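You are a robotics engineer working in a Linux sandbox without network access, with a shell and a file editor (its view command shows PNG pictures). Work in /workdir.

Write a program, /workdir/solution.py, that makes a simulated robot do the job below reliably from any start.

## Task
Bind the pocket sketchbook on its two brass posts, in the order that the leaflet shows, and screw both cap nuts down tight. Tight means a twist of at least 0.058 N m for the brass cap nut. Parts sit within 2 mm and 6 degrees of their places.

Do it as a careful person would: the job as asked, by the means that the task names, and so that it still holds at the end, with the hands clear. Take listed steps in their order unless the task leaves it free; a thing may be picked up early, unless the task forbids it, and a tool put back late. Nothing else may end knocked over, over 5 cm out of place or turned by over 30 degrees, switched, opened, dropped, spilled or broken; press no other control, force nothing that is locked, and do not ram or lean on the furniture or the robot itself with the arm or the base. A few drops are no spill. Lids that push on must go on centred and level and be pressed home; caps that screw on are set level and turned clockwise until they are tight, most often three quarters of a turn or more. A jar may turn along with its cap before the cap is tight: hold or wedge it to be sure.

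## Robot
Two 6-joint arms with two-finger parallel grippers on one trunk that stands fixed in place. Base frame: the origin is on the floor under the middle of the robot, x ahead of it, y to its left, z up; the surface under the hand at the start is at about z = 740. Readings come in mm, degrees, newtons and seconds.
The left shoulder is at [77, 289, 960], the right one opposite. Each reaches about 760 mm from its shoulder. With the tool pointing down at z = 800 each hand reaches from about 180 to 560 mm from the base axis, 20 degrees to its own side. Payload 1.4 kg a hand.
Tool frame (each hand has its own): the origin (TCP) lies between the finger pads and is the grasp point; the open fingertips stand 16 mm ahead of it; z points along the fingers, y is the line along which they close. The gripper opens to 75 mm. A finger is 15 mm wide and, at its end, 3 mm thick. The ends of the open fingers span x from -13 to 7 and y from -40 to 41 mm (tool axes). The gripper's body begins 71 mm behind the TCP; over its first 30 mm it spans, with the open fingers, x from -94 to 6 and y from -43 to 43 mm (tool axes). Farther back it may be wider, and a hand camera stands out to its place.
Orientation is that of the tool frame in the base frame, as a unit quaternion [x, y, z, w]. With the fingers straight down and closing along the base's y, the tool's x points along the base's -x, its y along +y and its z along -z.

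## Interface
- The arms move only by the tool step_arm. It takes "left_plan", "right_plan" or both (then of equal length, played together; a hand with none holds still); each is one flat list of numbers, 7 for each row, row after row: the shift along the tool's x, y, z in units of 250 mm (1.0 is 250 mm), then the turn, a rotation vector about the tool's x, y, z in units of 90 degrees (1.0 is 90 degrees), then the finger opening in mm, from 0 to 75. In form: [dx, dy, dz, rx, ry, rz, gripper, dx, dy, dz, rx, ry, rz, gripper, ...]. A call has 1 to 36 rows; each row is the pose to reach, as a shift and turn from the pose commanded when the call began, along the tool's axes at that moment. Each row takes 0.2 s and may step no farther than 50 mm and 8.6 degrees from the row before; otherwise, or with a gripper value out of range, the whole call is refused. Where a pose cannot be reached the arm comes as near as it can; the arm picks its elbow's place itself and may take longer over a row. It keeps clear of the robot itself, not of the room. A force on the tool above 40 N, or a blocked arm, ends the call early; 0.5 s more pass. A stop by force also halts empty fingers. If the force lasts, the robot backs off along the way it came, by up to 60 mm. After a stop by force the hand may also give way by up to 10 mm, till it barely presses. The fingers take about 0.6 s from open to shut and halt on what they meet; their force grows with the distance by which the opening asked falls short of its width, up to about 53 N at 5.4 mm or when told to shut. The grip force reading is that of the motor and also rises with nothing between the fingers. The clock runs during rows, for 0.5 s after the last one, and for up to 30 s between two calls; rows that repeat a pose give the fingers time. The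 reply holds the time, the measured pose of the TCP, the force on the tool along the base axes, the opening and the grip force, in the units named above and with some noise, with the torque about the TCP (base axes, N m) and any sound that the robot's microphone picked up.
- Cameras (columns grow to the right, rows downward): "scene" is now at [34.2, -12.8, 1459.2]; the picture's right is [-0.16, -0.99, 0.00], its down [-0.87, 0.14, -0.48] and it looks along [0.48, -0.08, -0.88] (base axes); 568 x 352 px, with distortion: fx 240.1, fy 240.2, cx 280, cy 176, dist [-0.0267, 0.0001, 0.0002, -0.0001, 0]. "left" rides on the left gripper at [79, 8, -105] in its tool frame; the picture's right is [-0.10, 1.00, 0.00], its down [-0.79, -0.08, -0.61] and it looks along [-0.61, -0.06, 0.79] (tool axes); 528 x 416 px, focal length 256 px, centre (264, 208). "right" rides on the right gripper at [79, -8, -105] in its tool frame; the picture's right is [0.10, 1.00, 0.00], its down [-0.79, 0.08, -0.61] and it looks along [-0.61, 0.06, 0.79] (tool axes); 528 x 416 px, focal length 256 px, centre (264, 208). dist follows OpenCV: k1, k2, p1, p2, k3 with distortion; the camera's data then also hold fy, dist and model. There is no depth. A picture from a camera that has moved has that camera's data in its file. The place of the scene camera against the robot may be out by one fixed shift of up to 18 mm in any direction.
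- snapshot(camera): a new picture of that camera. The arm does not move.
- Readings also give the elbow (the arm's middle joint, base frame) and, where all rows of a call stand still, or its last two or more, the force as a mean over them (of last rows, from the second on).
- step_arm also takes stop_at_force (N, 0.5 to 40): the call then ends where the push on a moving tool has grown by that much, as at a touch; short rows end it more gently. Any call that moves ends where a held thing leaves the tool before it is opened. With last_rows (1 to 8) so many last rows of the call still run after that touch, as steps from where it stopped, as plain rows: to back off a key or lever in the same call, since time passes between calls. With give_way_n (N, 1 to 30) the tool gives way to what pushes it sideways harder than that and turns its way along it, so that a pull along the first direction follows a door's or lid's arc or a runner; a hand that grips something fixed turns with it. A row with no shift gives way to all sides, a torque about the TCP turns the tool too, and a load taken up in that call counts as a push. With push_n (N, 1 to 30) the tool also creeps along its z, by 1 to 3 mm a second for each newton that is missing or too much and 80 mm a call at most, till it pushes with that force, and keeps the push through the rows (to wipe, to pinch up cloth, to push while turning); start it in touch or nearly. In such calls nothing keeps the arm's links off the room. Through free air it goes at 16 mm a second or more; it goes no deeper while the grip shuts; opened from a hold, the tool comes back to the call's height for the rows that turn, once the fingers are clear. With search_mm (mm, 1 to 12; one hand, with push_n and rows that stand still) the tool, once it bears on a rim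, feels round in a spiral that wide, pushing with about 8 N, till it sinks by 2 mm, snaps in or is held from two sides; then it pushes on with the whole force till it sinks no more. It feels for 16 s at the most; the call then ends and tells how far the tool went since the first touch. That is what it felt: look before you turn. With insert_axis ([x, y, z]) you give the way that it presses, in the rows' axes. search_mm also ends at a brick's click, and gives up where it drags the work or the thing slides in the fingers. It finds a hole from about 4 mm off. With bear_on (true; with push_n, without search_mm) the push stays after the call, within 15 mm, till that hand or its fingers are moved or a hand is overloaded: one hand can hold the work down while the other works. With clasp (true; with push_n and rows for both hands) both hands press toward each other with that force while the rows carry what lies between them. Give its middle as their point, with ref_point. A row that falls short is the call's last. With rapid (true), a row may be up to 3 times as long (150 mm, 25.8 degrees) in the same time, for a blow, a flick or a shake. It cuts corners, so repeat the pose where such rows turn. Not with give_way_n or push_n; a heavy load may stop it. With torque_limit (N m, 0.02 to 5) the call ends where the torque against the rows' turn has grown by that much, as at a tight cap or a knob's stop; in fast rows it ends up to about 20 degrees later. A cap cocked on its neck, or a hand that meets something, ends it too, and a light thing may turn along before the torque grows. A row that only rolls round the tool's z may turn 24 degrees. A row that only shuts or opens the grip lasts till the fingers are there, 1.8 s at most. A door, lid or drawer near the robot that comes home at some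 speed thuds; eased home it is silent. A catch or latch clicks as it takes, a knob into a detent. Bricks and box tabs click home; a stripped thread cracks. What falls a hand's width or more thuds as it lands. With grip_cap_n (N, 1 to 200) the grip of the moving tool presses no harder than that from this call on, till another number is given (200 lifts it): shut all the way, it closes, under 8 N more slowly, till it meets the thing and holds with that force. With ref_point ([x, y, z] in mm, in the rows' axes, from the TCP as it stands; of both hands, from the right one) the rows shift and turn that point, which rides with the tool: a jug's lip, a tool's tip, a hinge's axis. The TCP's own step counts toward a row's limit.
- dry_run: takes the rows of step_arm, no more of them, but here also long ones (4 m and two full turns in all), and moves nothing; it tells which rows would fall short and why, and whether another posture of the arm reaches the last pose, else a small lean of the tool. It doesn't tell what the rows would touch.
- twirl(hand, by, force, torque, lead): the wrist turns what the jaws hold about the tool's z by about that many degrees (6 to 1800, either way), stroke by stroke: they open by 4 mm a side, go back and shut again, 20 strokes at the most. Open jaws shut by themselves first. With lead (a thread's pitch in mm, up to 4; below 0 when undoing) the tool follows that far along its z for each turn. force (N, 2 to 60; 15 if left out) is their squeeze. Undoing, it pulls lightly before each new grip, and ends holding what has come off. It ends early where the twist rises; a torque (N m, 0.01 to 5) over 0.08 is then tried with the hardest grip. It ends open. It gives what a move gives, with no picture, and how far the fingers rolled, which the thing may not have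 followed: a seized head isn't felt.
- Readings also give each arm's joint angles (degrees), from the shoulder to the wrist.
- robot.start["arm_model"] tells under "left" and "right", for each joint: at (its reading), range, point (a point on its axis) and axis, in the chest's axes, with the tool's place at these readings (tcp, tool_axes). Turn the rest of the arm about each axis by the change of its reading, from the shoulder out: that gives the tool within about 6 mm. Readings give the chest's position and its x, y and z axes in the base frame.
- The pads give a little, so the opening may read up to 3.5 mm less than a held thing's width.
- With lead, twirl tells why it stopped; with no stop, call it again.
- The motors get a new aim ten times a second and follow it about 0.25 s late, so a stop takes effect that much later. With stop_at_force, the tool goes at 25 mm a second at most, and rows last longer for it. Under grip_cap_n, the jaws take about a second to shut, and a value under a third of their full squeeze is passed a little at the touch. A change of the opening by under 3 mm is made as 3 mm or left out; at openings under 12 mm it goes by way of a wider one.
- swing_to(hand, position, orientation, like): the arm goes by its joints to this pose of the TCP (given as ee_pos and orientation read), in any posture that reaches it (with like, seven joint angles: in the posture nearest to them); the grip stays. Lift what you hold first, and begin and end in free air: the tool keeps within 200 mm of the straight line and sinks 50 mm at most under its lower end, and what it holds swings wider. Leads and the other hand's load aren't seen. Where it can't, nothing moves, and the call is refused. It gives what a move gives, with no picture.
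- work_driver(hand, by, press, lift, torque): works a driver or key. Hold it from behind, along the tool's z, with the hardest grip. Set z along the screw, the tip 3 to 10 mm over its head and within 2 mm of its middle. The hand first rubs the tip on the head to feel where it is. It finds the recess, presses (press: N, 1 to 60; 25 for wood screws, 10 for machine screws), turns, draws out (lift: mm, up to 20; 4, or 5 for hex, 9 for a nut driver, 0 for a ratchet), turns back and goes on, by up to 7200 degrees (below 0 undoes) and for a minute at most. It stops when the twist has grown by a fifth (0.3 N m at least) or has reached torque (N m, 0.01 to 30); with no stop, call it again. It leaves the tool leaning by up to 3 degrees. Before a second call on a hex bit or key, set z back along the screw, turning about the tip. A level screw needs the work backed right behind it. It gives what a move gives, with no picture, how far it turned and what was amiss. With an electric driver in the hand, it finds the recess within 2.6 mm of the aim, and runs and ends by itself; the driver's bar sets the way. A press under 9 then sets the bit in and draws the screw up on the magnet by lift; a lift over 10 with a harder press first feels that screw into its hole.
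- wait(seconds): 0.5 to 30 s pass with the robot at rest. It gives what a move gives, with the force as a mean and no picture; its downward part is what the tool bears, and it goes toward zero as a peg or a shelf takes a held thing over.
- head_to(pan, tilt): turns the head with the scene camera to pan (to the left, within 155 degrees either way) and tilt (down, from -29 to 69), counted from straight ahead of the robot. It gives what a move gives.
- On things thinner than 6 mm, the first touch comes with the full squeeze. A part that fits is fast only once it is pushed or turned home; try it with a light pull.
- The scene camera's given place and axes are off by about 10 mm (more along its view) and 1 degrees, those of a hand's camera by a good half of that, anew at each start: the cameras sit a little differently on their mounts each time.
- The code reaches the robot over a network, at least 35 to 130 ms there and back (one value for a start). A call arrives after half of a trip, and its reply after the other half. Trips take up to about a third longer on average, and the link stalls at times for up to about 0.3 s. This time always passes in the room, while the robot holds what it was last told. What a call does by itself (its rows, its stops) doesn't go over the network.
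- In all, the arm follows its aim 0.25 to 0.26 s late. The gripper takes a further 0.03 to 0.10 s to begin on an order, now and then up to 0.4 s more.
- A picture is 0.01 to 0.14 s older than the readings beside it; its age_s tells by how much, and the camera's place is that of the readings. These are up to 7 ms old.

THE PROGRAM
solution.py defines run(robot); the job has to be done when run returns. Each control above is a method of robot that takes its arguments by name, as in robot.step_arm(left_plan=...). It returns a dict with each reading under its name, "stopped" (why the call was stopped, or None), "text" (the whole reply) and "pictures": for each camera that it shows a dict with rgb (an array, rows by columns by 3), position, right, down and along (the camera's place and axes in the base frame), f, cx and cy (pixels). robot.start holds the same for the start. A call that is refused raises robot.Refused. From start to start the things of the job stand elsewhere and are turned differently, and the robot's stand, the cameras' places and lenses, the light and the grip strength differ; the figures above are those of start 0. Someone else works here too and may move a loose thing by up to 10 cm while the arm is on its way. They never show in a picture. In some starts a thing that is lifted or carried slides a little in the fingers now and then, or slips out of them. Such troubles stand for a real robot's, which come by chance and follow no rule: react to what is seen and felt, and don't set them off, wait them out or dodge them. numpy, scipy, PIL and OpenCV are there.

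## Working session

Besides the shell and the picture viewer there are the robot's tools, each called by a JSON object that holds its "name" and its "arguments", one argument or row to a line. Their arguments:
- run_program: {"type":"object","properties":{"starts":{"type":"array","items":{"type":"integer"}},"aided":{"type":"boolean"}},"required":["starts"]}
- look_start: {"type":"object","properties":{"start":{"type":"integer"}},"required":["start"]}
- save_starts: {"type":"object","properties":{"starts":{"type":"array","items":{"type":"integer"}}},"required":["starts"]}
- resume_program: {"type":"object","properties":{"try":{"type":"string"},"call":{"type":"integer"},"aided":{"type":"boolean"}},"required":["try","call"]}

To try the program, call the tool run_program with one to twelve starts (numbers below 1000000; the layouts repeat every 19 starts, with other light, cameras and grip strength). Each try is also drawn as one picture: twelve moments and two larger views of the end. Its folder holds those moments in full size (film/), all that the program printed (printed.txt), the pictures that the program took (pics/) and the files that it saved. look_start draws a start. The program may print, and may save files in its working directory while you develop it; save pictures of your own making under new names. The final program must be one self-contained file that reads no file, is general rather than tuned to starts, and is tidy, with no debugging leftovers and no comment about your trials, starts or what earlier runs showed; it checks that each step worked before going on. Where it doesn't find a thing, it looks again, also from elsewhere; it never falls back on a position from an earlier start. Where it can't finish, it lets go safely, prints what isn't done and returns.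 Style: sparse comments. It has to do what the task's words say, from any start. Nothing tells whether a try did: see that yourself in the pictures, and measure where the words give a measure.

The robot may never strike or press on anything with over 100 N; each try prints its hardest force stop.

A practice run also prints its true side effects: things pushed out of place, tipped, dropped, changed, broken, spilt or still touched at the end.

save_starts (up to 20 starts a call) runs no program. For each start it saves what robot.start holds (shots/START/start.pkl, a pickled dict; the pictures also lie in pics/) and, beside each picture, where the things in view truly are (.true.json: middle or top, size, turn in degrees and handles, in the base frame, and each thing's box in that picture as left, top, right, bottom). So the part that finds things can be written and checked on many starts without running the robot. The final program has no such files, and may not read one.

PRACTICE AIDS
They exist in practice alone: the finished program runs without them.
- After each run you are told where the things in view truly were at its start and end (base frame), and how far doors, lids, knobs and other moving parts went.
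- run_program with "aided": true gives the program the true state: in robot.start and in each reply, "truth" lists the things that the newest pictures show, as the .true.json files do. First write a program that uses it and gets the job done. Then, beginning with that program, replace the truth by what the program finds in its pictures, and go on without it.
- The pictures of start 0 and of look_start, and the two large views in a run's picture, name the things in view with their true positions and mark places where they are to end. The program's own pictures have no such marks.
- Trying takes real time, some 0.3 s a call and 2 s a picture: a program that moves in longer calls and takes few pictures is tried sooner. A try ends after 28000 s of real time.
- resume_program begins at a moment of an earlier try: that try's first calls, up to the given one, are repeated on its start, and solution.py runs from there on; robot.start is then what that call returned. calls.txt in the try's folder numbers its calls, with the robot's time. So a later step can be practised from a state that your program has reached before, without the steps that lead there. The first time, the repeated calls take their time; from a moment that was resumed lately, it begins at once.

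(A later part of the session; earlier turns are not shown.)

```bash
cd /workdir; python3 - <<'E'
import glob,re,numpy as np
for d in sorted(glob.glob('runs/03[345]_start*')):
    out=[]
    for l in open(d+'/log.txt'):
        w=l.split()
        if len(w)>4 and w[2] in('see','book'):
            v=np.array(re.findall(r'\[(.*?)\]',l)[-1].split(),float); q=float(re.search(r' (\d\.\d+) ',l).group(1))
            if np.hypot(*v[:2])>22 and q>.7: out.append('%s %s %s(%d,%d,%d;%d)'%(w[0],w[2],w[3][:5],*v[:3],v[5]))
        if len(w)>4 and w[2]=='sight':
            s=l.split(']')[1].split()
            if float(s[0])>25 and float(w[3])<3: out.append('%s nut %s'%(w[0],s[0]))
    if out: print(d[5:],' | '.join(out[:6]))
E
for s in 16 19; do grep -B8 -A14 TROUBLE runs/035_start$s/log.txt | grep -v level | sed 's/  */ /g' | cut -c1-140; echo; done
```

```text
033_start13 p20 see back(2,-27,8;-1) | p84 see white(145,-2,0;-179) | p85 see white(147,1,0;179) | p156 nut 113.54 | p174 nut 99.25 | p180 nut 95.16
p10 c24 see back 0.99 0.82 [-6.03 4.41 1.75 -1.48 -1.28 0.79]
p11 c27 see back 0.98 0.89 [ 1.29 0.9 0.28 -0.36 0.28 -0.01]
p11 c27 down [-0.88 -0.24 -2.58 0.03 0.03 -0. ] [0.3, 1.6, 3.2]
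p11 c27 width 54.9 32.5
p12 c34 held 0.98 [ 1.18 -1.88 0.03 0.11 -0.08 0.34]
p12 c34 HALT stopped in row 19 (right hand): the held thing left the tool; the commanded pose is now the measured one [75. 54.9] [75. 0.7]
p12 c34 TROUBLE the right arm was stopped: stopped in row 19 (right hand): the held thing left the tool; the commanded pose is now the measu
p12 c34 go < travel < set_down < relocate < stack_next < next_step < work
p20 c56 found back [461. -50. 741.] 0.94
p20 c56 found white page block [ 523. -310. 767.] 1.35
p20 c56 found pink divider [ 526. -395. 759.] 1.26
p20 c56 found painted cover [550. 87. 759.] 1.16
p20 c56 found black page block [ 530. -480. 764.] 0.97
p20 c56 found orange divider [542. 184. 758.] 1.29
p20 c56 found kraft page block [544. 268. 761.] 1.19
p20 c56 nuts 1.55@397,132 0.42@516,-238 0.15@299,-188 0.15@514,-234 0.08@438,397 0.05@444,-117
p20 c56 CKPT 56 t 131.0 02:09:50
p20 c56 relocate back 2.95 right 50.0 [ 0. -6. 0.] to [362.05 -26.98 744. ] 10.0
p21 c58 see back 0.99 0.86 [-3.44 -1.18 -0.16 0.54 -0.38 0.12]
p22 c60 see back 0.98 0.77 [-0.8 -1.88 0.07 0.13 -0.17 -0.29]
--
p43 c132 CKPT 132 t 270.1 02:12:01
p44 c135 see kraft page block 1.0 0.8 [-0.32 0.17 -1.88 0.39 -0.38 0.19]
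p45 c137 see kraft page block 1.0 1.0 [-0.18 -1.03 -0.87 0.35 0.01 -0.23]
p45 c137 down [-0.28 0.6 -0.94 -0.05 -0.11 0.1 ] [-1.6, 0.3, 0.2]
p45 c137 width 53.2 30.4
p45 c137 HALT stopped in row 8 (left hand): the held thing left the tool; the commanded pose is now the measured one [53.2 75. ] [24. 75.]
p45 c137 TROUBLE the left arm was stopped: stopped in row 8 (left hand): the held thing left the tool; the commanded pose is now the measure
p45 c137 go < pick < stack_next < next_step < work
p53 c161 found orange divider [421. -17. 756.] 1.32
p53 c161 found white page block [ 522. -312. 765.] 1.35
p53 c161 found pink divider [ 524. -397. 758.] 1.32
p53 c161 found painted cover [550. 88. 760.] 1.34
p53 c161 found kraft page block [539. 267. 763.] 1.24
p53 c161 nuts 1.11@398,134 0.44@388,139 0.36@512,-240 0.24@397,130 0.22@511,-235 0.10@298,-190
p53 c161 CKPT 161 t 331.4 02:12:52
p54 c163 see kraft page block 0.99 0.96 [ 1.7 -1.27 -1.47 0.11 -0.19 -0.04]
p55 c165 see kraft page block 0.98 1.01 [-0.18 0.36 -0.27 0.13 0.02 0.08]
p55 c165 down [ 0.49 1.05 -0.11 -0.11 -0.12 -0.28] [-1.4, -1.0, 1.0]
p55 c165 width 53.2 31.0

p144 c443 book 0.87 0.99 0.58 5 [-0.17 1.3 -0.17 0.55 1.14 0.08]
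p145 c445 book 0.85 0.96 0.61 1 [ 1.46 -0.4 -0.07 -0.07 0.27 -0.27]
p145 c445 post in tool [ 0.93 1.07 37.19] [352.13 -5.03] -97.99
p146 c447 book 0.84 0.97 0.53 1 [ 0.35 0.29 0.1 -0.28 0.06 -0.11]
p146 c447 post in tool [-1.14 -0.49 11.5 ] [352.44 -5.42] -98.1
p146 c447 TROUBLE the nut is not on its post
p146 c447 twist_nut < screw_down < tighten < next_step < work
p154 c472 found painted cover [346. -75. 777.] 1.41
p154 c472 nuts 0.88@321,61 0.55@326,59 0.29@325,65 0.29@353,-163 0.18@360,6 0.11@325,66
p154 c472 CKPT 472 t 929.9 02:23:29
p155 c475 sight 1.3 2.92 [320.77 60.86 746.23] 1.03 3
p156 c479 sight 1.54 1.77 [322.15 61.16 746.58] 1.45 2
p157 c483 sight 2.77 3.7 [322.93 62.53 747.1 ] 1.67 1
p157 c483 end 0.25 0.97
p157 c483 end 0.45 0.98
p157 c483 end 0.18 0.91
p157 c483 triangulated [321.39 62.29 749.5 ]
p157 c483 inspect [321.85 61.82 747.5 ] [ 0.6 -0.8 0. ] 2.05 2.79 -0.1 740.0
p157 c483 right left -50 32 90.0 to [330. 90. 740.] 22.14 -34 5.19
p158 c487 sight 1.28 2.83 [322.21 61.74 748.01] 0.63 1
Traceback (most recent call last):
  File "<stdin>", line 7, in <module>
IndexError: list index out of range
```

```bash
cd /workdir; wc -l dev/p*.py; ls runs | tail -20
```

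```text
  226 dev/p1_core.py
  287 dev/p2_plates.py
  293 dev/p3_arm.py
  220 dev/p4_table.py
  462 dev/p5_binder.py
  405 dev/p6_nuts.py
 1893 total
034_start5
034_start6
034_start7
034_start8
034_start9
035_start10
035_start11
035_start13
035_start14
035_start15
035_start16
035_start17
035_start18
035_start19
035_start2
035_start5
035_start8
036_start12
036_start13
036_start8
```

```bash
cd /workdir; cat dev/p1_core.py; cat dev/p3_arm.py
```

```text
"""Bind the pocket sketchbook: stack six parts on the two posts and screw both cap nuts down."""
from types import SimpleNamespace

import cv2
import numpy as np
from scipy.optimize import linear_sum_assignment
from scipy.spatial.transform import Rotation

UP = np.array([0., 0., 1.])


# ---------------------------------------------------------------- geometry (mm, degrees)

def frame(R=np.eye(3), t=(0, 0, 0)):
    M = np.eye(4)
    M[:3, :3], M[:3, 3] = R, t
    return M


def rot(v):
    return cv2.Rodrigues(np.radians(np.asarray(v, float)))[0]


def rotvec(R):
    return Rotation.from_matrix(R[:3, :3]).as_rotvec(degrees=True)


def shift(x=0, y=0, z=0):
    return frame(t=(x, y, z))


def turn(x=0, y=0, z=0):
    return frame(rot((x, y, z)))


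def flat(x, y, z, yaw=0):
    return frame(rot((0, 0, yaw)), (x, y, z))


def inv(M):
    return frame(M[:3, :3].T, -M[:3, :3].T @ M[:3, 3])


def apply(M, X):
    return np.asarray(X, float) @ M[:3, :3].T + M[:3, 3]


def norm(v):
    return np.linalg.norm(v, axis=-1)


def unit(v):
    return v / np.maximum(norm(v), 1e-9)[..., None]


def wrap(a):
    return (a + 180) % 360 - 180


def yaw_of(M):
    return np.degrees(np.arctan2(M[1, 0], M[0, 0]))


def tilt_of(M):
    return np.degrees(np.arccos(np.clip(M[2, 2], -1, 1)))


def levelled(M, z=None):
    return flat(M[0, 3], M[1, 3], M[2, 3] if z is None else z, yaw_of(M))


def twist(M):
    return np.r_[M[:3, 3], rotvec(M)]


def untwist(d):
    return frame(rot(d[3:]), d[:3])


def ramp(x, low, high):
    return np.clip((x - low) / (high - low), 0, 1)


# ---------------------------------------------------------------- edge models and their fit to a picture
# A model has a row for each edge sample: point, tangent, direction away from the plain side.

def line(a, b, out, step):
    a, b = np.asarray(a, float), np.asarray(b, float)
    n = max(1, int(round(norm(b - a) / step)))
    X = a + (np.arange(n)[:, None] + .5) / n * (b - a)
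    return np.c_[X, np.tile(unit(b - a), (n, 1)), np.tile(out, (n, 1))]


def arc(centre, radius, angles, sense=1):
    a = np.radians(angles)
    radial = np.c_[np.cos(a), np.sin(a), 0 * a]
    return np.c_[centre + radius * radial, np.cross(UP, radial), sense * radial]


class View:
    """A picture, the pose of its camera, and the pixels that the hand hides."""

    def __init__(self, pic, pose=None):
        self.f, self.centre = pic['f'], np.array([pic['cx'], pic['cy']]) - .5
        rgb = np.ascontiguousarray(pic['rgb'][..., :3], np.uint8)
        if pic.get('dist') is not None:
            K = np.array([[self.f, 0, self.centre[0]], [0, pic.get('fy', self.f), self.centre[1]], [0, 0, 1]])
            square = K.copy()
            square[1, 1] = self.f
            rgb = cv2.undistort(rgb, K, np.array(pic['dist'], float), None, square)
        self.rgb = rgb.astype(np.float32)
        self.log = np.log(self.rgb + 30)
        axes = Rotation.from_matrix(np.array([pic['right'], pic['down'], pic['along']]).T).as_matrix()
        self.given = frame(axes, pic['position'])
        self.pose = self.given if pose is None else pose
        self.hidden = np.zeros(rgb.shape[:2], np.uint8)

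    def pixels(self, X):
        return X[..., :2] / np.maximum(X[..., 2:], 1) * self.f + self.centre

    def project(self, X):
        return self.pixels(apply(inv(self.pose), X))

    def ray(self, uv):
        d = (np.asarray(uv, float) - self.centre) / self.f
        return np.concatenate([d, np.ones_like(d[..., :1])], -1) @ self.pose[:3, :3].T

    def on_level(self, uv, z):
        d = self.ray(uv)
        return self.pose[:3, 3] + d * (z - self.pose[2, 3]) / np.minimum(d[..., 2:], -1e-3)

    def sample(self, image, uv, how=cv2.INTER_LINEAR):
        shape = uv.shape[:-1]
        uv = uv.reshape(shape[0], -1, 2).astype(np.float32)
        out = cv2.remap(image, uv, None, how, borderMode=cv2.BORDER_REPLICATE)
        return out.reshape(shape + image.shape[2:])

    def sees(self, uv, hidden=None):
        h, w = self.hidden.shape
        inside = (uv[..., 0] > 2) & (uv[..., 1] > 2) & (uv[..., 0] < w - 3) & (uv[..., 1] < h - 3)
        return inside & (self.sample(self.hidden if hidden is None else hidden, uv, cv2.INTER_NEAREST) == 0)

    def cover(self, mask, X, margin):
        """Mark the convex hull of camera-frame points in a mask."""
        hull = cv2.convexHull(np.clip(self.pixels(X), -3000, 3000).round().astype(np.int32))
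        cv2.fillConvexPoly(mask, hull, 1)
        cv2.polylines(mask, [hull], True, 1, 2 * margin + 1)
        return mask

    def trace(self, M, model):
        """Pixels and outward normals of a model at the camera-frame pose M."""
        X = apply(M, model[:, :3])
        uv = self.pixels(X)
        along = self.pixels(X + .1 * model[:, 3:6] @ M[:3, :3].T) - uv
        out = self.pixels(X + .1 * model[:, 6:9] @ M[:3, :3].T) - uv
        n = unit(along[:, ::-1] * [1, -1])
        return uv, n * np.where((n * out).sum(1) < 0, -1, 1)[:, None]

    def edges(self, uv, n, reach, plain):
        """Offsets of the edges along each normal, weighted by strength and by an even surface behind them."""
        s = np.arange(-reach - plain - 1, reach + 1.6, .5)
        P = uv[:, None] + s[:, None] * n[:, None]
        side = (n[:, ::-1] * [1, -1])[:, None]
        profile = sum(self.sample(self.rgb, P + k * side, cv2.INTER_CUBIC) for k in (-1, 0, 1)) / 3
        change = profile[:, 2:] - profile[:, :-2]
        g, contrast = norm(change), norm(change / (profile[:, 1:-1] + 30))
        m = int(2 * plain) + 1
        low, mid, high, strength = g[:, m - 1:-2], g[:, m:-1], g[:, m + 1:], contrast[:, m:-1]
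        behind = np.max([contrast[:, m - k:-1 - k] for k in range(4, m)], 0)
        weight = ramp(strength, .03, .13) * strength ** 2 / (strength ** 2 + 3 * behind ** 2 + 1e-9)
        weight *= (mid >= low) & (mid > high)
        offset = s[m + 1:-2] + .25 * (low - high) / np.minimum(low - 2 * mid + high, -1e-6)
        best = np.argsort(-weight, 1)[:, :4]
        return np.take_along_axis(offset, best, 1), np.take_along_axis(weight, best, 1)

    def fit(self, M, model, reach, sigma, prior=None, hidden=None, plain=5):
        """Refine a camera-frame pose; sigma is the prior's spread along and about the model's axes.
        Returns the pose and, per sample, 1 (on an edge), 0 (not on one) or nan (out of sight)."""
        prior = M if prior is None else prior
        info = np.diag(1 / np.array(sigma, float) ** 2)
        for span, widths in ((reach, np.geomspace(reach / 1.5, .9, 7)), (2.5, (.9, .6, .45, .4, .4))):
            rows = model(M) if callable(model) else model
            uv, n = self.trace(M, rows)
            seen = self.sees(uv, hidden)
            found = np.full(len(rows), np.nan)
            if seen.sum() < 4:
                return M, found
            uv, n, X = uv[seen], n[seen], rows[seen, :3]
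            offset, weight = self.edges(uv, n, span, plain)
            for width in widths:
                Xc = apply(M, X)
                r = offset - ((self.pixels(Xc) - uv) * n).sum(1)[:, None]
                w = weight * np.exp(-.5 * (r / width) ** 2)
                w /= w.sum(1, keepdims=True) + .1
                pull = np.c_[n, -(n * Xc[:, :2]).sum(1) / Xc[:, 2]] * self.f / Xc[:, 2:] @ M[:3, :3]
                J = np.c_[pull, np.radians(np.cross(X, pull))] / (1.5 * width)
                H = J.T @ (J * w.sum(1)[:, None]) + info
                b = J.T @ (w * r).sum(1) / (1.5 * width) + info @ twist(inv(M) @ prior)
                M = M @ untwist(np.linalg.solve(H, b))
            found[seen] = ((weight > .08) & (abs(r) < .7)).any(1)
        return M, found

    def align(self, poses, model, radius, hidden=None, darker=False):
        """Of these poses, each moved about in the picture, the one that lies best on edges."""
        image = cv2.GaussianBlur(self.log, (0, 0), 1.5)
        gx, gy = cv2.Sobel(image, -1, 1, 0, scale=1 / 8), cv2.Sobel(image, -1, 0, 1, scale=1 / 8)
        steps = np.arange(-radius, radius + .1, 2.)
        moves = np.stack(np.meshgrid(steps, steps), -1).reshape(-1, 2)
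        best = (-1, poses[0])
        for M in poses:
            uv, n = self.trace(M, model)
            P = uv + moves[:, None]
            g = self.sample(gx, P) * n[:, :1] + self.sample(gy, P) * n[:, 1:]
            g = g.sum(2) / 1.7 if darker else norm(g)
            seen = self.sees(P, hidden)
            score = (np.clip(g, -.1, .12) * seen).sum(1) / (seen.sum(1) + .2 * len(uv))
            k = score.argmax()
            if score[k] > best[0]:
                depth = apply(M, model[:, :3])[:, 2].mean()
                best = score[k], shift(*moves[k] * depth / self.f) @ M
        return best[1]


def share(found):
    seen = np.isfinite(found)
    return found[seen].mean() if seen.any() else 0.
from p2_plates import *  # dev
# ---------------------------------------------------------------- an arm with its camera

DOWN, CARRY = turn(y=180), 828.
FRICTION = np.array([.17, .34, .24, .22, .2, .17])
MOST = np.array([180, 180, 180, 100.5, 85, 180])
SWING = np.array([.9, 1.2, -1, 1.2, .7, .7])
# Corners of a finger's outline in the tool frame, y counted outward from its pad.
FINGER = np.array([(5.6, .1, 16), (6.5, 2.6, 16), (6.7, 7.45, -11.5), (7, 21.2, -45), (-6.8, -.1, 14.1), (-49.6, 2, -36)])
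FINGER_ROOT = np.array([(7, 0, -62), (7, 27, -62), (-70, 0, -62)])
BODY = np.array([(x, y, z) for x in (8, -94) for y in (-75, 75) for z in (-56, -75)], float)

HAND = np.array([(0, 0, 10), (85, 0, -110), (-44, 0, -110), (-44, 0, -200)], float)
NUDGES = sorted(((d, a) for d in range(-80, 81, 10) for a in range(0, 21, 5)), key=lambda n: abs(n[0]) + 3 * n[1])


class Trouble(Exception):
    """A step did not work out."""


def finger_outline(opening):
    rows = []
    for s in (-1, 1):
        V = (FINGER + (0, opening / 2, 0)) * (1, s, 1)
        for a, b, out, step in ((0, 1, (1, 0, 1), .8), (1, 2, (0, s, 0), 2.8), (2, 3, (0, s, 0), 3),
                                (0, 4, (0, -s, 0), 3), (4, 5, (0, -s, 0), 4)):
            rows.append(line(V[a], V[b], out, step))
    return np.vstack(rows)


def hand_pose(x, y, z, yaw=0, lean=0):
    """Tool pose with the fingers down, leaning away from the camera's side."""
    return flat(x, y, z, yaw) @ turn(y=-lean) @ DOWN


class Link:
    """The robot and its latest readings."""

    def __init__(self, robot):
        self.robot, self.now = robot, robot.start

    def call(self, name, **args):
        reply = getattr(self.robot, name)(**args)
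        if 'left_ee_pos' in reply:
            self.now = reply
        return reply

    def openings(self):
        return np.array([self.now['left_opening'], self.now['right_opening']])


class Arm:
    def __init__(self, link, side):
        self.link, self.side, self.sign = link, side, 1 if side == 'left' else -1
        start = link.robot.start
        model = start['arm_model'][side]
        chest = frame(np.array(start['chest axes']).T, start['chest position'])
        base, shoulder, _, elbow, pitch, sway, roll = apply(chest, model['point'])
        tool = chest @ frame(np.array(model['tool_axes']).T, model['tcp'])
        wrist = roll + tool[:3, 2] * ((sway - roll) @ tool[:3, 2])
        self.base, self.offset = np.r_[base[:2], shoulder[2]], norm((shoulder - base)[:2])
        self.links = norm(elbow - shoulder), norm(pitch - elbow), norm(wrist - pitch)
        self.wrist = apply(inv(tool), wrist)
        self.slack, self.trail, self.strokes = np.zeros(6), -.7 * np.sign(SWING) * FRICTION, 0
        self.lack = np.zeros(6)
        self.grip = min(75., self.read('opening'))
        self.mount = inv(self.reading()) @ View(start['pictures'][side]).given
        self.eye = self.mount
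        self.aim, self.halt, self.load, self.held = self.reading(), None, None, None
        self.samples, self.gains, self.weights, self.skew = [], None, None, np.zeros(3)
        self.refused = []
        self.calibrated = self.holding_down = False

    def read(self, name):
        return self.link.now[f'{self.side}_{name}']

    def holds(self):
        return self.load is not None and abs(self.read('opening') - self.load.width) < 4.5

    def presses(self):
        return self.read('wrist_force')[2] > 5

    def reading(self):
        return frame(Rotation.from_quat(self.read('orientation')).as_matrix(), self.read('ee_pos'))

    # Joints: azimuth, upper arm's rise, elbow bend, wrist bend, wrist sway, roll.
    def joints(self, M):
        a, b, c = self.links
        w = apply(M, self.wrist) - self.base
        azimuth = np.degrees(np.arctan2(w[1], w[0]))
        R = rot((0, 0, -azimuth)) @ M[:3, :3] @ DOWN[:3, :3]
        lean, sway, roll = -np.arctan2(R[0, 2], R[2, 2]), -np.arcsin(R[1, 2]), np.arctan2(R[1, 0], R[1, 1])
        r, z = np.hypot(w[0], w[1]) - self.offset - c * np.sin(lean), w[2] + c * np.cos(lean)
        bend = np.arccos(np.clip((r * r + z * z - a * a - b * b) / (2 * a * b), -1, 1))
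        rise = np.arctan2(z, r) + np.arctan2(b * np.sin(bend), a + b * np.cos(bend))
        return np.r_[azimuth, np.degrees([rise, bend, rise - bend - lean + np.pi / 2, sway, roll])]

    def forward(self, q):
        a, b, c = self.links
        angles = np.radians([q[1], q[1] - q[2], q[1] - q[2] - q[3]])
        w = (self.offset + np.cos(angles) @ self.links, 0, np.sin(angles) @ self.links)
        lean = q[1] - q[2] - q[3] + 90
        return (flat(*self.base, q[0]) @ shift(*w) @ turn(y=-lean) @ turn(x=q[4]) @ turn(z=q[5]) @ DOWN
                @ shift(*-self.wrist))

    def room(self, M):
        """About the degrees left to the nearest joint limit, or to the robot's own stand."""
        q = self.needed(M, 1)
        tip, camera, body, wrist = apply(self.forward(q), HAND)
        clear = min(tip[0] - 205, body[0] - 230, wrist[0] - 205, max(camera[0] - 186, camera[2] - 860),
                    norm((camera - self.base)[:2]) - 80)
        return min(q[2] - 14, 152 - q[2], 100 - q[3], 75 - abs(q[4]), 116 - abs(q[5]), clear / 1.5,
                   *(norm(q - other) - 12 for other in self.refused))

    def access(self, M):
        return min(self.room(M), self.room(M @ shift(z=-30)))

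    def reachable(self, M):
        """This pose, or the nearest one that the arm can take."""
        out = unit((M[:3, 3] - self.base) * (1, 1, 0))
        near = (frame(rot(a * np.cross(out, UP)) @ M[:3, :3], M[:3, 3] + d * out) for d, a in NUDGES)
        return next((N for N in near if self.room(N) > 0), M)

    def azimuth(self, X):
        return np.degrees(np.arctan2(X[1] - self.base[1], X[0] - self.base[0]))

    # The true tool is tilted and lies higher or lower than read; level things in the pictures tell by how much.
    def error_basis(self, q):
        M = self.forward(q)
        columns = []
        for j in range(1, 5):
            N = self.forward(q + np.eye(6)[j])
            columns.append(np.r_[rotvec(N @ inv(M))[:2], N[2, 3] - M[2, 3]])
        stretch = (norm(M[:2, 3] - self.base[:2]) - 400) / 200
        columns = [k * c for k, c in zip((.8, .8, 2, 2), columns)] + [.5 * stretch * c for c in columns[:3]]
        columns += [.7 * np.r_[M[:2, k], 0] for k in (0, 1)] + [(.3, 0, 0), (0, .3, 0), (0, 0, 3)]
        return np.array(columns).T

    def local_spread(self, q):
        """Covariance of the error at these joint angles with that of each sample, beyond the shared causes."""
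        gaps = norm((np.array([s[0] for s in self.samples]) - q) / (40, 20, 30, 25, 15, 40))
        return np.kron(np.exp(-gaps), np.diag([.4, .4, 1.2]) ** 2)

    def learn(self, q, tilt, height, noise):
        """Take in a measured error of the corrected pose at these joint angles."""
        sample = (q, self.error_basis(q), self.error(q) + np.r_[tilt, height], np.array([.25, .25, .8]) * noise)
        self.samples = [s for s in self.samples if norm(s[0] - q) > 5][-39:] + [sample]
        angles, bases, errors, noises = zip(*self.samples)
        B = np.vstack(bases)
        K = B @ B.T + np.vstack([self.local_spread(a) for a in angles]) + np.diag(np.concatenate(noises) ** 2)
        self.gains = np.linalg.solve(K, np.concatenate(errors))
        self.weights = B.T @ self.gains

    def error(self, q):
        return self.error_basis(q) @ self.weights + self.local_spread(q) @ self.gains if self.samples else np.zeros(3)

    def corrected(self, M):
        e = self.error(self.joints(M))
        return frame(rot((e[0], e[1], 0)) @ M[:3, :3], M[:3, 3] + e[2] * UP + self.skew)

    def needed(self, M, rounds=3):
        """The joint readings at which the true tool has this pose."""
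        q = self.joints(shift(*-self.skew) @ M)
        for _ in range(rounds):
            e = -self.error(q)
            q = self.joints(frame(rot((e[0], e[1], 0)) @ M[:3, :3], M[:3, 3] + e[2] * UP - self.skew))
        return q

    def pose(self):
        return self.corrected(self.reading())

    def look(self):
        view = View(self.link.call('snapshot', camera=self.side)['pictures'][self.side])
        view.tool = frame(view.given[:3, :3] @ self.mount[:3, :3].T, self.read('ee_pos'))
        view.pose = self.corrected(view.tool) @ self.eye
        for s in (-1, 1):
            V = (np.vstack([FINGER, FINGER_ROOT]) + (0, self.read('opening') / 2, 0)) * (1, s, 1)
            for part in (V[[0, 1, 2, 4, 5]], V[2:]):
                view.cover(view.hidden, apply(inv(self.eye), part), 3)
        view.cover(view.hidden, apply(inv(self.eye), BODY), 3)
        REC(self, view)  # dev
        return view

    def level_by(self, view, *faces):
        """Correct the true pose by level faces, each a camera-frame pose and a known height."""
        tool = view.pose @ inv(self.eye)
        poses = [(view.pose @ M, height) for M, height in faces]
        normal = unit(np.median([W[:3, 2] for W, _ in poses], 0))
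        rise = np.median([height + (tool - W)[:3, 3] @ normal for W, height in poses]) - tool[2, 3]
        tilt = np.degrees(np.cross(normal, UP))[:2]
        LOG('  level', self.side, tilt, rise, 'had', self.error(self.joints(view.tool)))  # dev
        self.learn(self.joints(view.tool), tilt, rise, (min(norm(M[:3, 3]) for M, _ in faces) / 150) ** 1.5)
        view.pose = self.corrected(view.tool) @ self.eye

    def calibrate(self, view):
        """Find the camera's true place on the hand from the outline of the open fingers; gives a new picture."""
        view.hidden[:] = 0
        model, nominal = finger_outline(self.read('opening')), inv(self.mount)
        M = view.align([shift(z=z) @ nominal for z in range(-21, 22, 3)], model, 34, darker=True)
        M, found = view.fit(M, model, 5, (6, 6, 6, .4, .4, .4), prior=nominal)
        LOG('calibrate', self.side, share(found), twist(M @ self.mount))  # dev
        if share(found) > .86:
            self.eye, self.calibrated = inv(M), True
        return self.look()

    def step(self, poses, **options):
        """Command these poses, a row each; tells whether all were run."""
        self.halt, alarms = None, 0
        while poses and not self.halt:
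            count = len(poses) if len(poses) <= 30 else 24
            plan, openings = [], self.link.openings()
            for M in poses[:count]:
                d = twist(inv(self.aim) @ M)
                plan += [*d[:3] / 250, *d[3:] / 90, self.grip]
            reply = self.link.call('step_arm', **{f'{self.side}_plan': [float(v) for v in plan]}, **options)
            self.halt = reply['stopped'] or next((v for k, v in reply.items() if 'out of reach' in k), None)
            self.aim = self.reading() if self.halt else poses[count - 1]
            if self.halt: LOG('  HALT', self.halt, openings, self.link.openings())  # dev
            # One layer of a clamped stack may lose touch with a pad while the grip still holds.
            if 'left the tool' in str(self.halt) and abs(self.link.openings() - openings).max() < 2 and alarms < 6:
                self.halt, alarms = None, alarms + 1
                count = np.argmin([norm(twist(inv(self.aim) @ M)) for M in poses[:count]])
            poses = poses[count:]
        self.slack = np.clip(self.joints(self.aim) - self.joints(self.reading()), -2.2 * FRICTION, 2.2 * FRICTION)
        return not self.halt

    def run(self, poses, **options):
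        if not self.step(poses, **options):
            raise Trouble(f'the {self.side} arm was stopped: {self.halt}')

    def move(self, goal, speed=30., **options):
        """Move the true tool to a pose, leading each joint by its friction; speed is in mm a row."""
        q0, q1 = self.joints(self.reading()), self.needed(goal)
        lead = np.where(abs(q1 - q0) > .04, np.sign(q1 - q0) * FRICTION, self.slack)
        qa, qb = q0 + self.slack, q1 + lead
        A, B = self.forward(qa), self.forward(qb)
        steps = [inv(self.forward(qa + t * (qb - qa))) @ self.forward(qa + (t + .25) * (qb - qa)) for t in (0, .25, .5, .75)]
        n = int(4 * max(max(norm(M[:3, 3]) / speed, norm(rotvec(M)) / 6) for M in steps)) + 1
        marks = np.r_[.3 / n, np.arange(1, n) / n, 1 - np.array([.45, .15, 0, 0]) / n]
        rows = [self.forward(qa + t * (qb - qa)) for t in marks]
        rows = [shift(z=max(A[2, 3] + t * (B - A)[2, 3] - M[2, 3], 0)) @ M for t, M in zip(marks, rows)]
        self.aim = A
        return self.step([self.forward(np.minimum(self.joints(M), MOST)) for M in rows], **options)

    def go(self, goal, speed=30., within=4.):
        """Move through free air, round the robot's body if that is in the way, and make sure of getting there."""
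        way = [goal]
        for _ in range(3):
            for M in way:
                if not self.move(M, speed) and self.link.now['stopped']:
                    raise Trouble(f'the {self.side} arm was stopped: {self.halt}')
            miss = twist(inv(goal) @ self.pose())
            if norm(miss[:3]) + norm(miss[3:]) < within:
                return
            detour = self.halt and min(goal[2, 3], self.pose()[2, 3]) > CARRY - 10
            way = [self.reachable(shift(50, 0, 20) @ M) for M in (self.pose(), goal) if detour] + [goal]
        if norm(miss[:3]) + norm(miss[3:]) > within + 6:
            self.refused.append(self.needed(goal))
            raise Trouble(f'the {self.side} arm does not reach its goal')

    def stroke(self, goal, size=1.):
        """Come down slowly on a pose, each joint always from the same side, and learn how far they trail."""
        q = self.needed(goal)
        self.strokes = self.strokes * (norm(q - self.joints(self.reading())) < 12)
        start, q = self.joints(self.aim), q + self.trail
        top = q + size * SWING
        n = int(max(abs(top - start).max() / 2.5, 1)) + 1
        rows = [start + (top - start) * k / n for k in range(1, n + 1)]
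        rows += [q + t * size * SWING for t in (1, .7, .45, .25, .1, .04, 0, 0)]
        self.run([self.forward(row) for row in rows])
        if not self.presses():
            self.strokes = min(self.strokes + 1, 4)
            self.trail += (np.clip(q - self.joints(self.reading()), -.9, .9) - self.trail) / (self.strokes + .3)

    def plunge(self, start, depth, **options):
        """After a stroke, go on from this pose straight down, a millimetre a row."""
        first = self.forward(self.needed(start) + self.trail)
        return self.step([shift(z=-d) @ first for d in (*np.linspace(1, depth, int(depth)), depth, depth)], **options)

    def follow(self, poses, opening, **options):
        """Set the fingers, then keep the true tool on a path that begins where it is."""
        q = np.array([self.needed(M) for M in poses])
        rows = list(q + self.lack + FRICTION * np.tanh(np.gradient(q, axis=0) / .08))
        pause = [self.aim] * (opening != self.grip) * (1 if opening else 2)
        self.grip = opening
        self.run(pause + [self.forward(row) for row in rows + rows[-1:]], **options)
        if opening:
            self.lack += .5 * np.clip(q[-1] - self.joints(self.reading()), -.6, .6)

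    def fingers(self, opening, force=None):
        self.grip = opening
        self.step([self.aim] * (3 if force else 1), **({'grip_cap_n': force} if force else {}))
        return self.read('opening')
```

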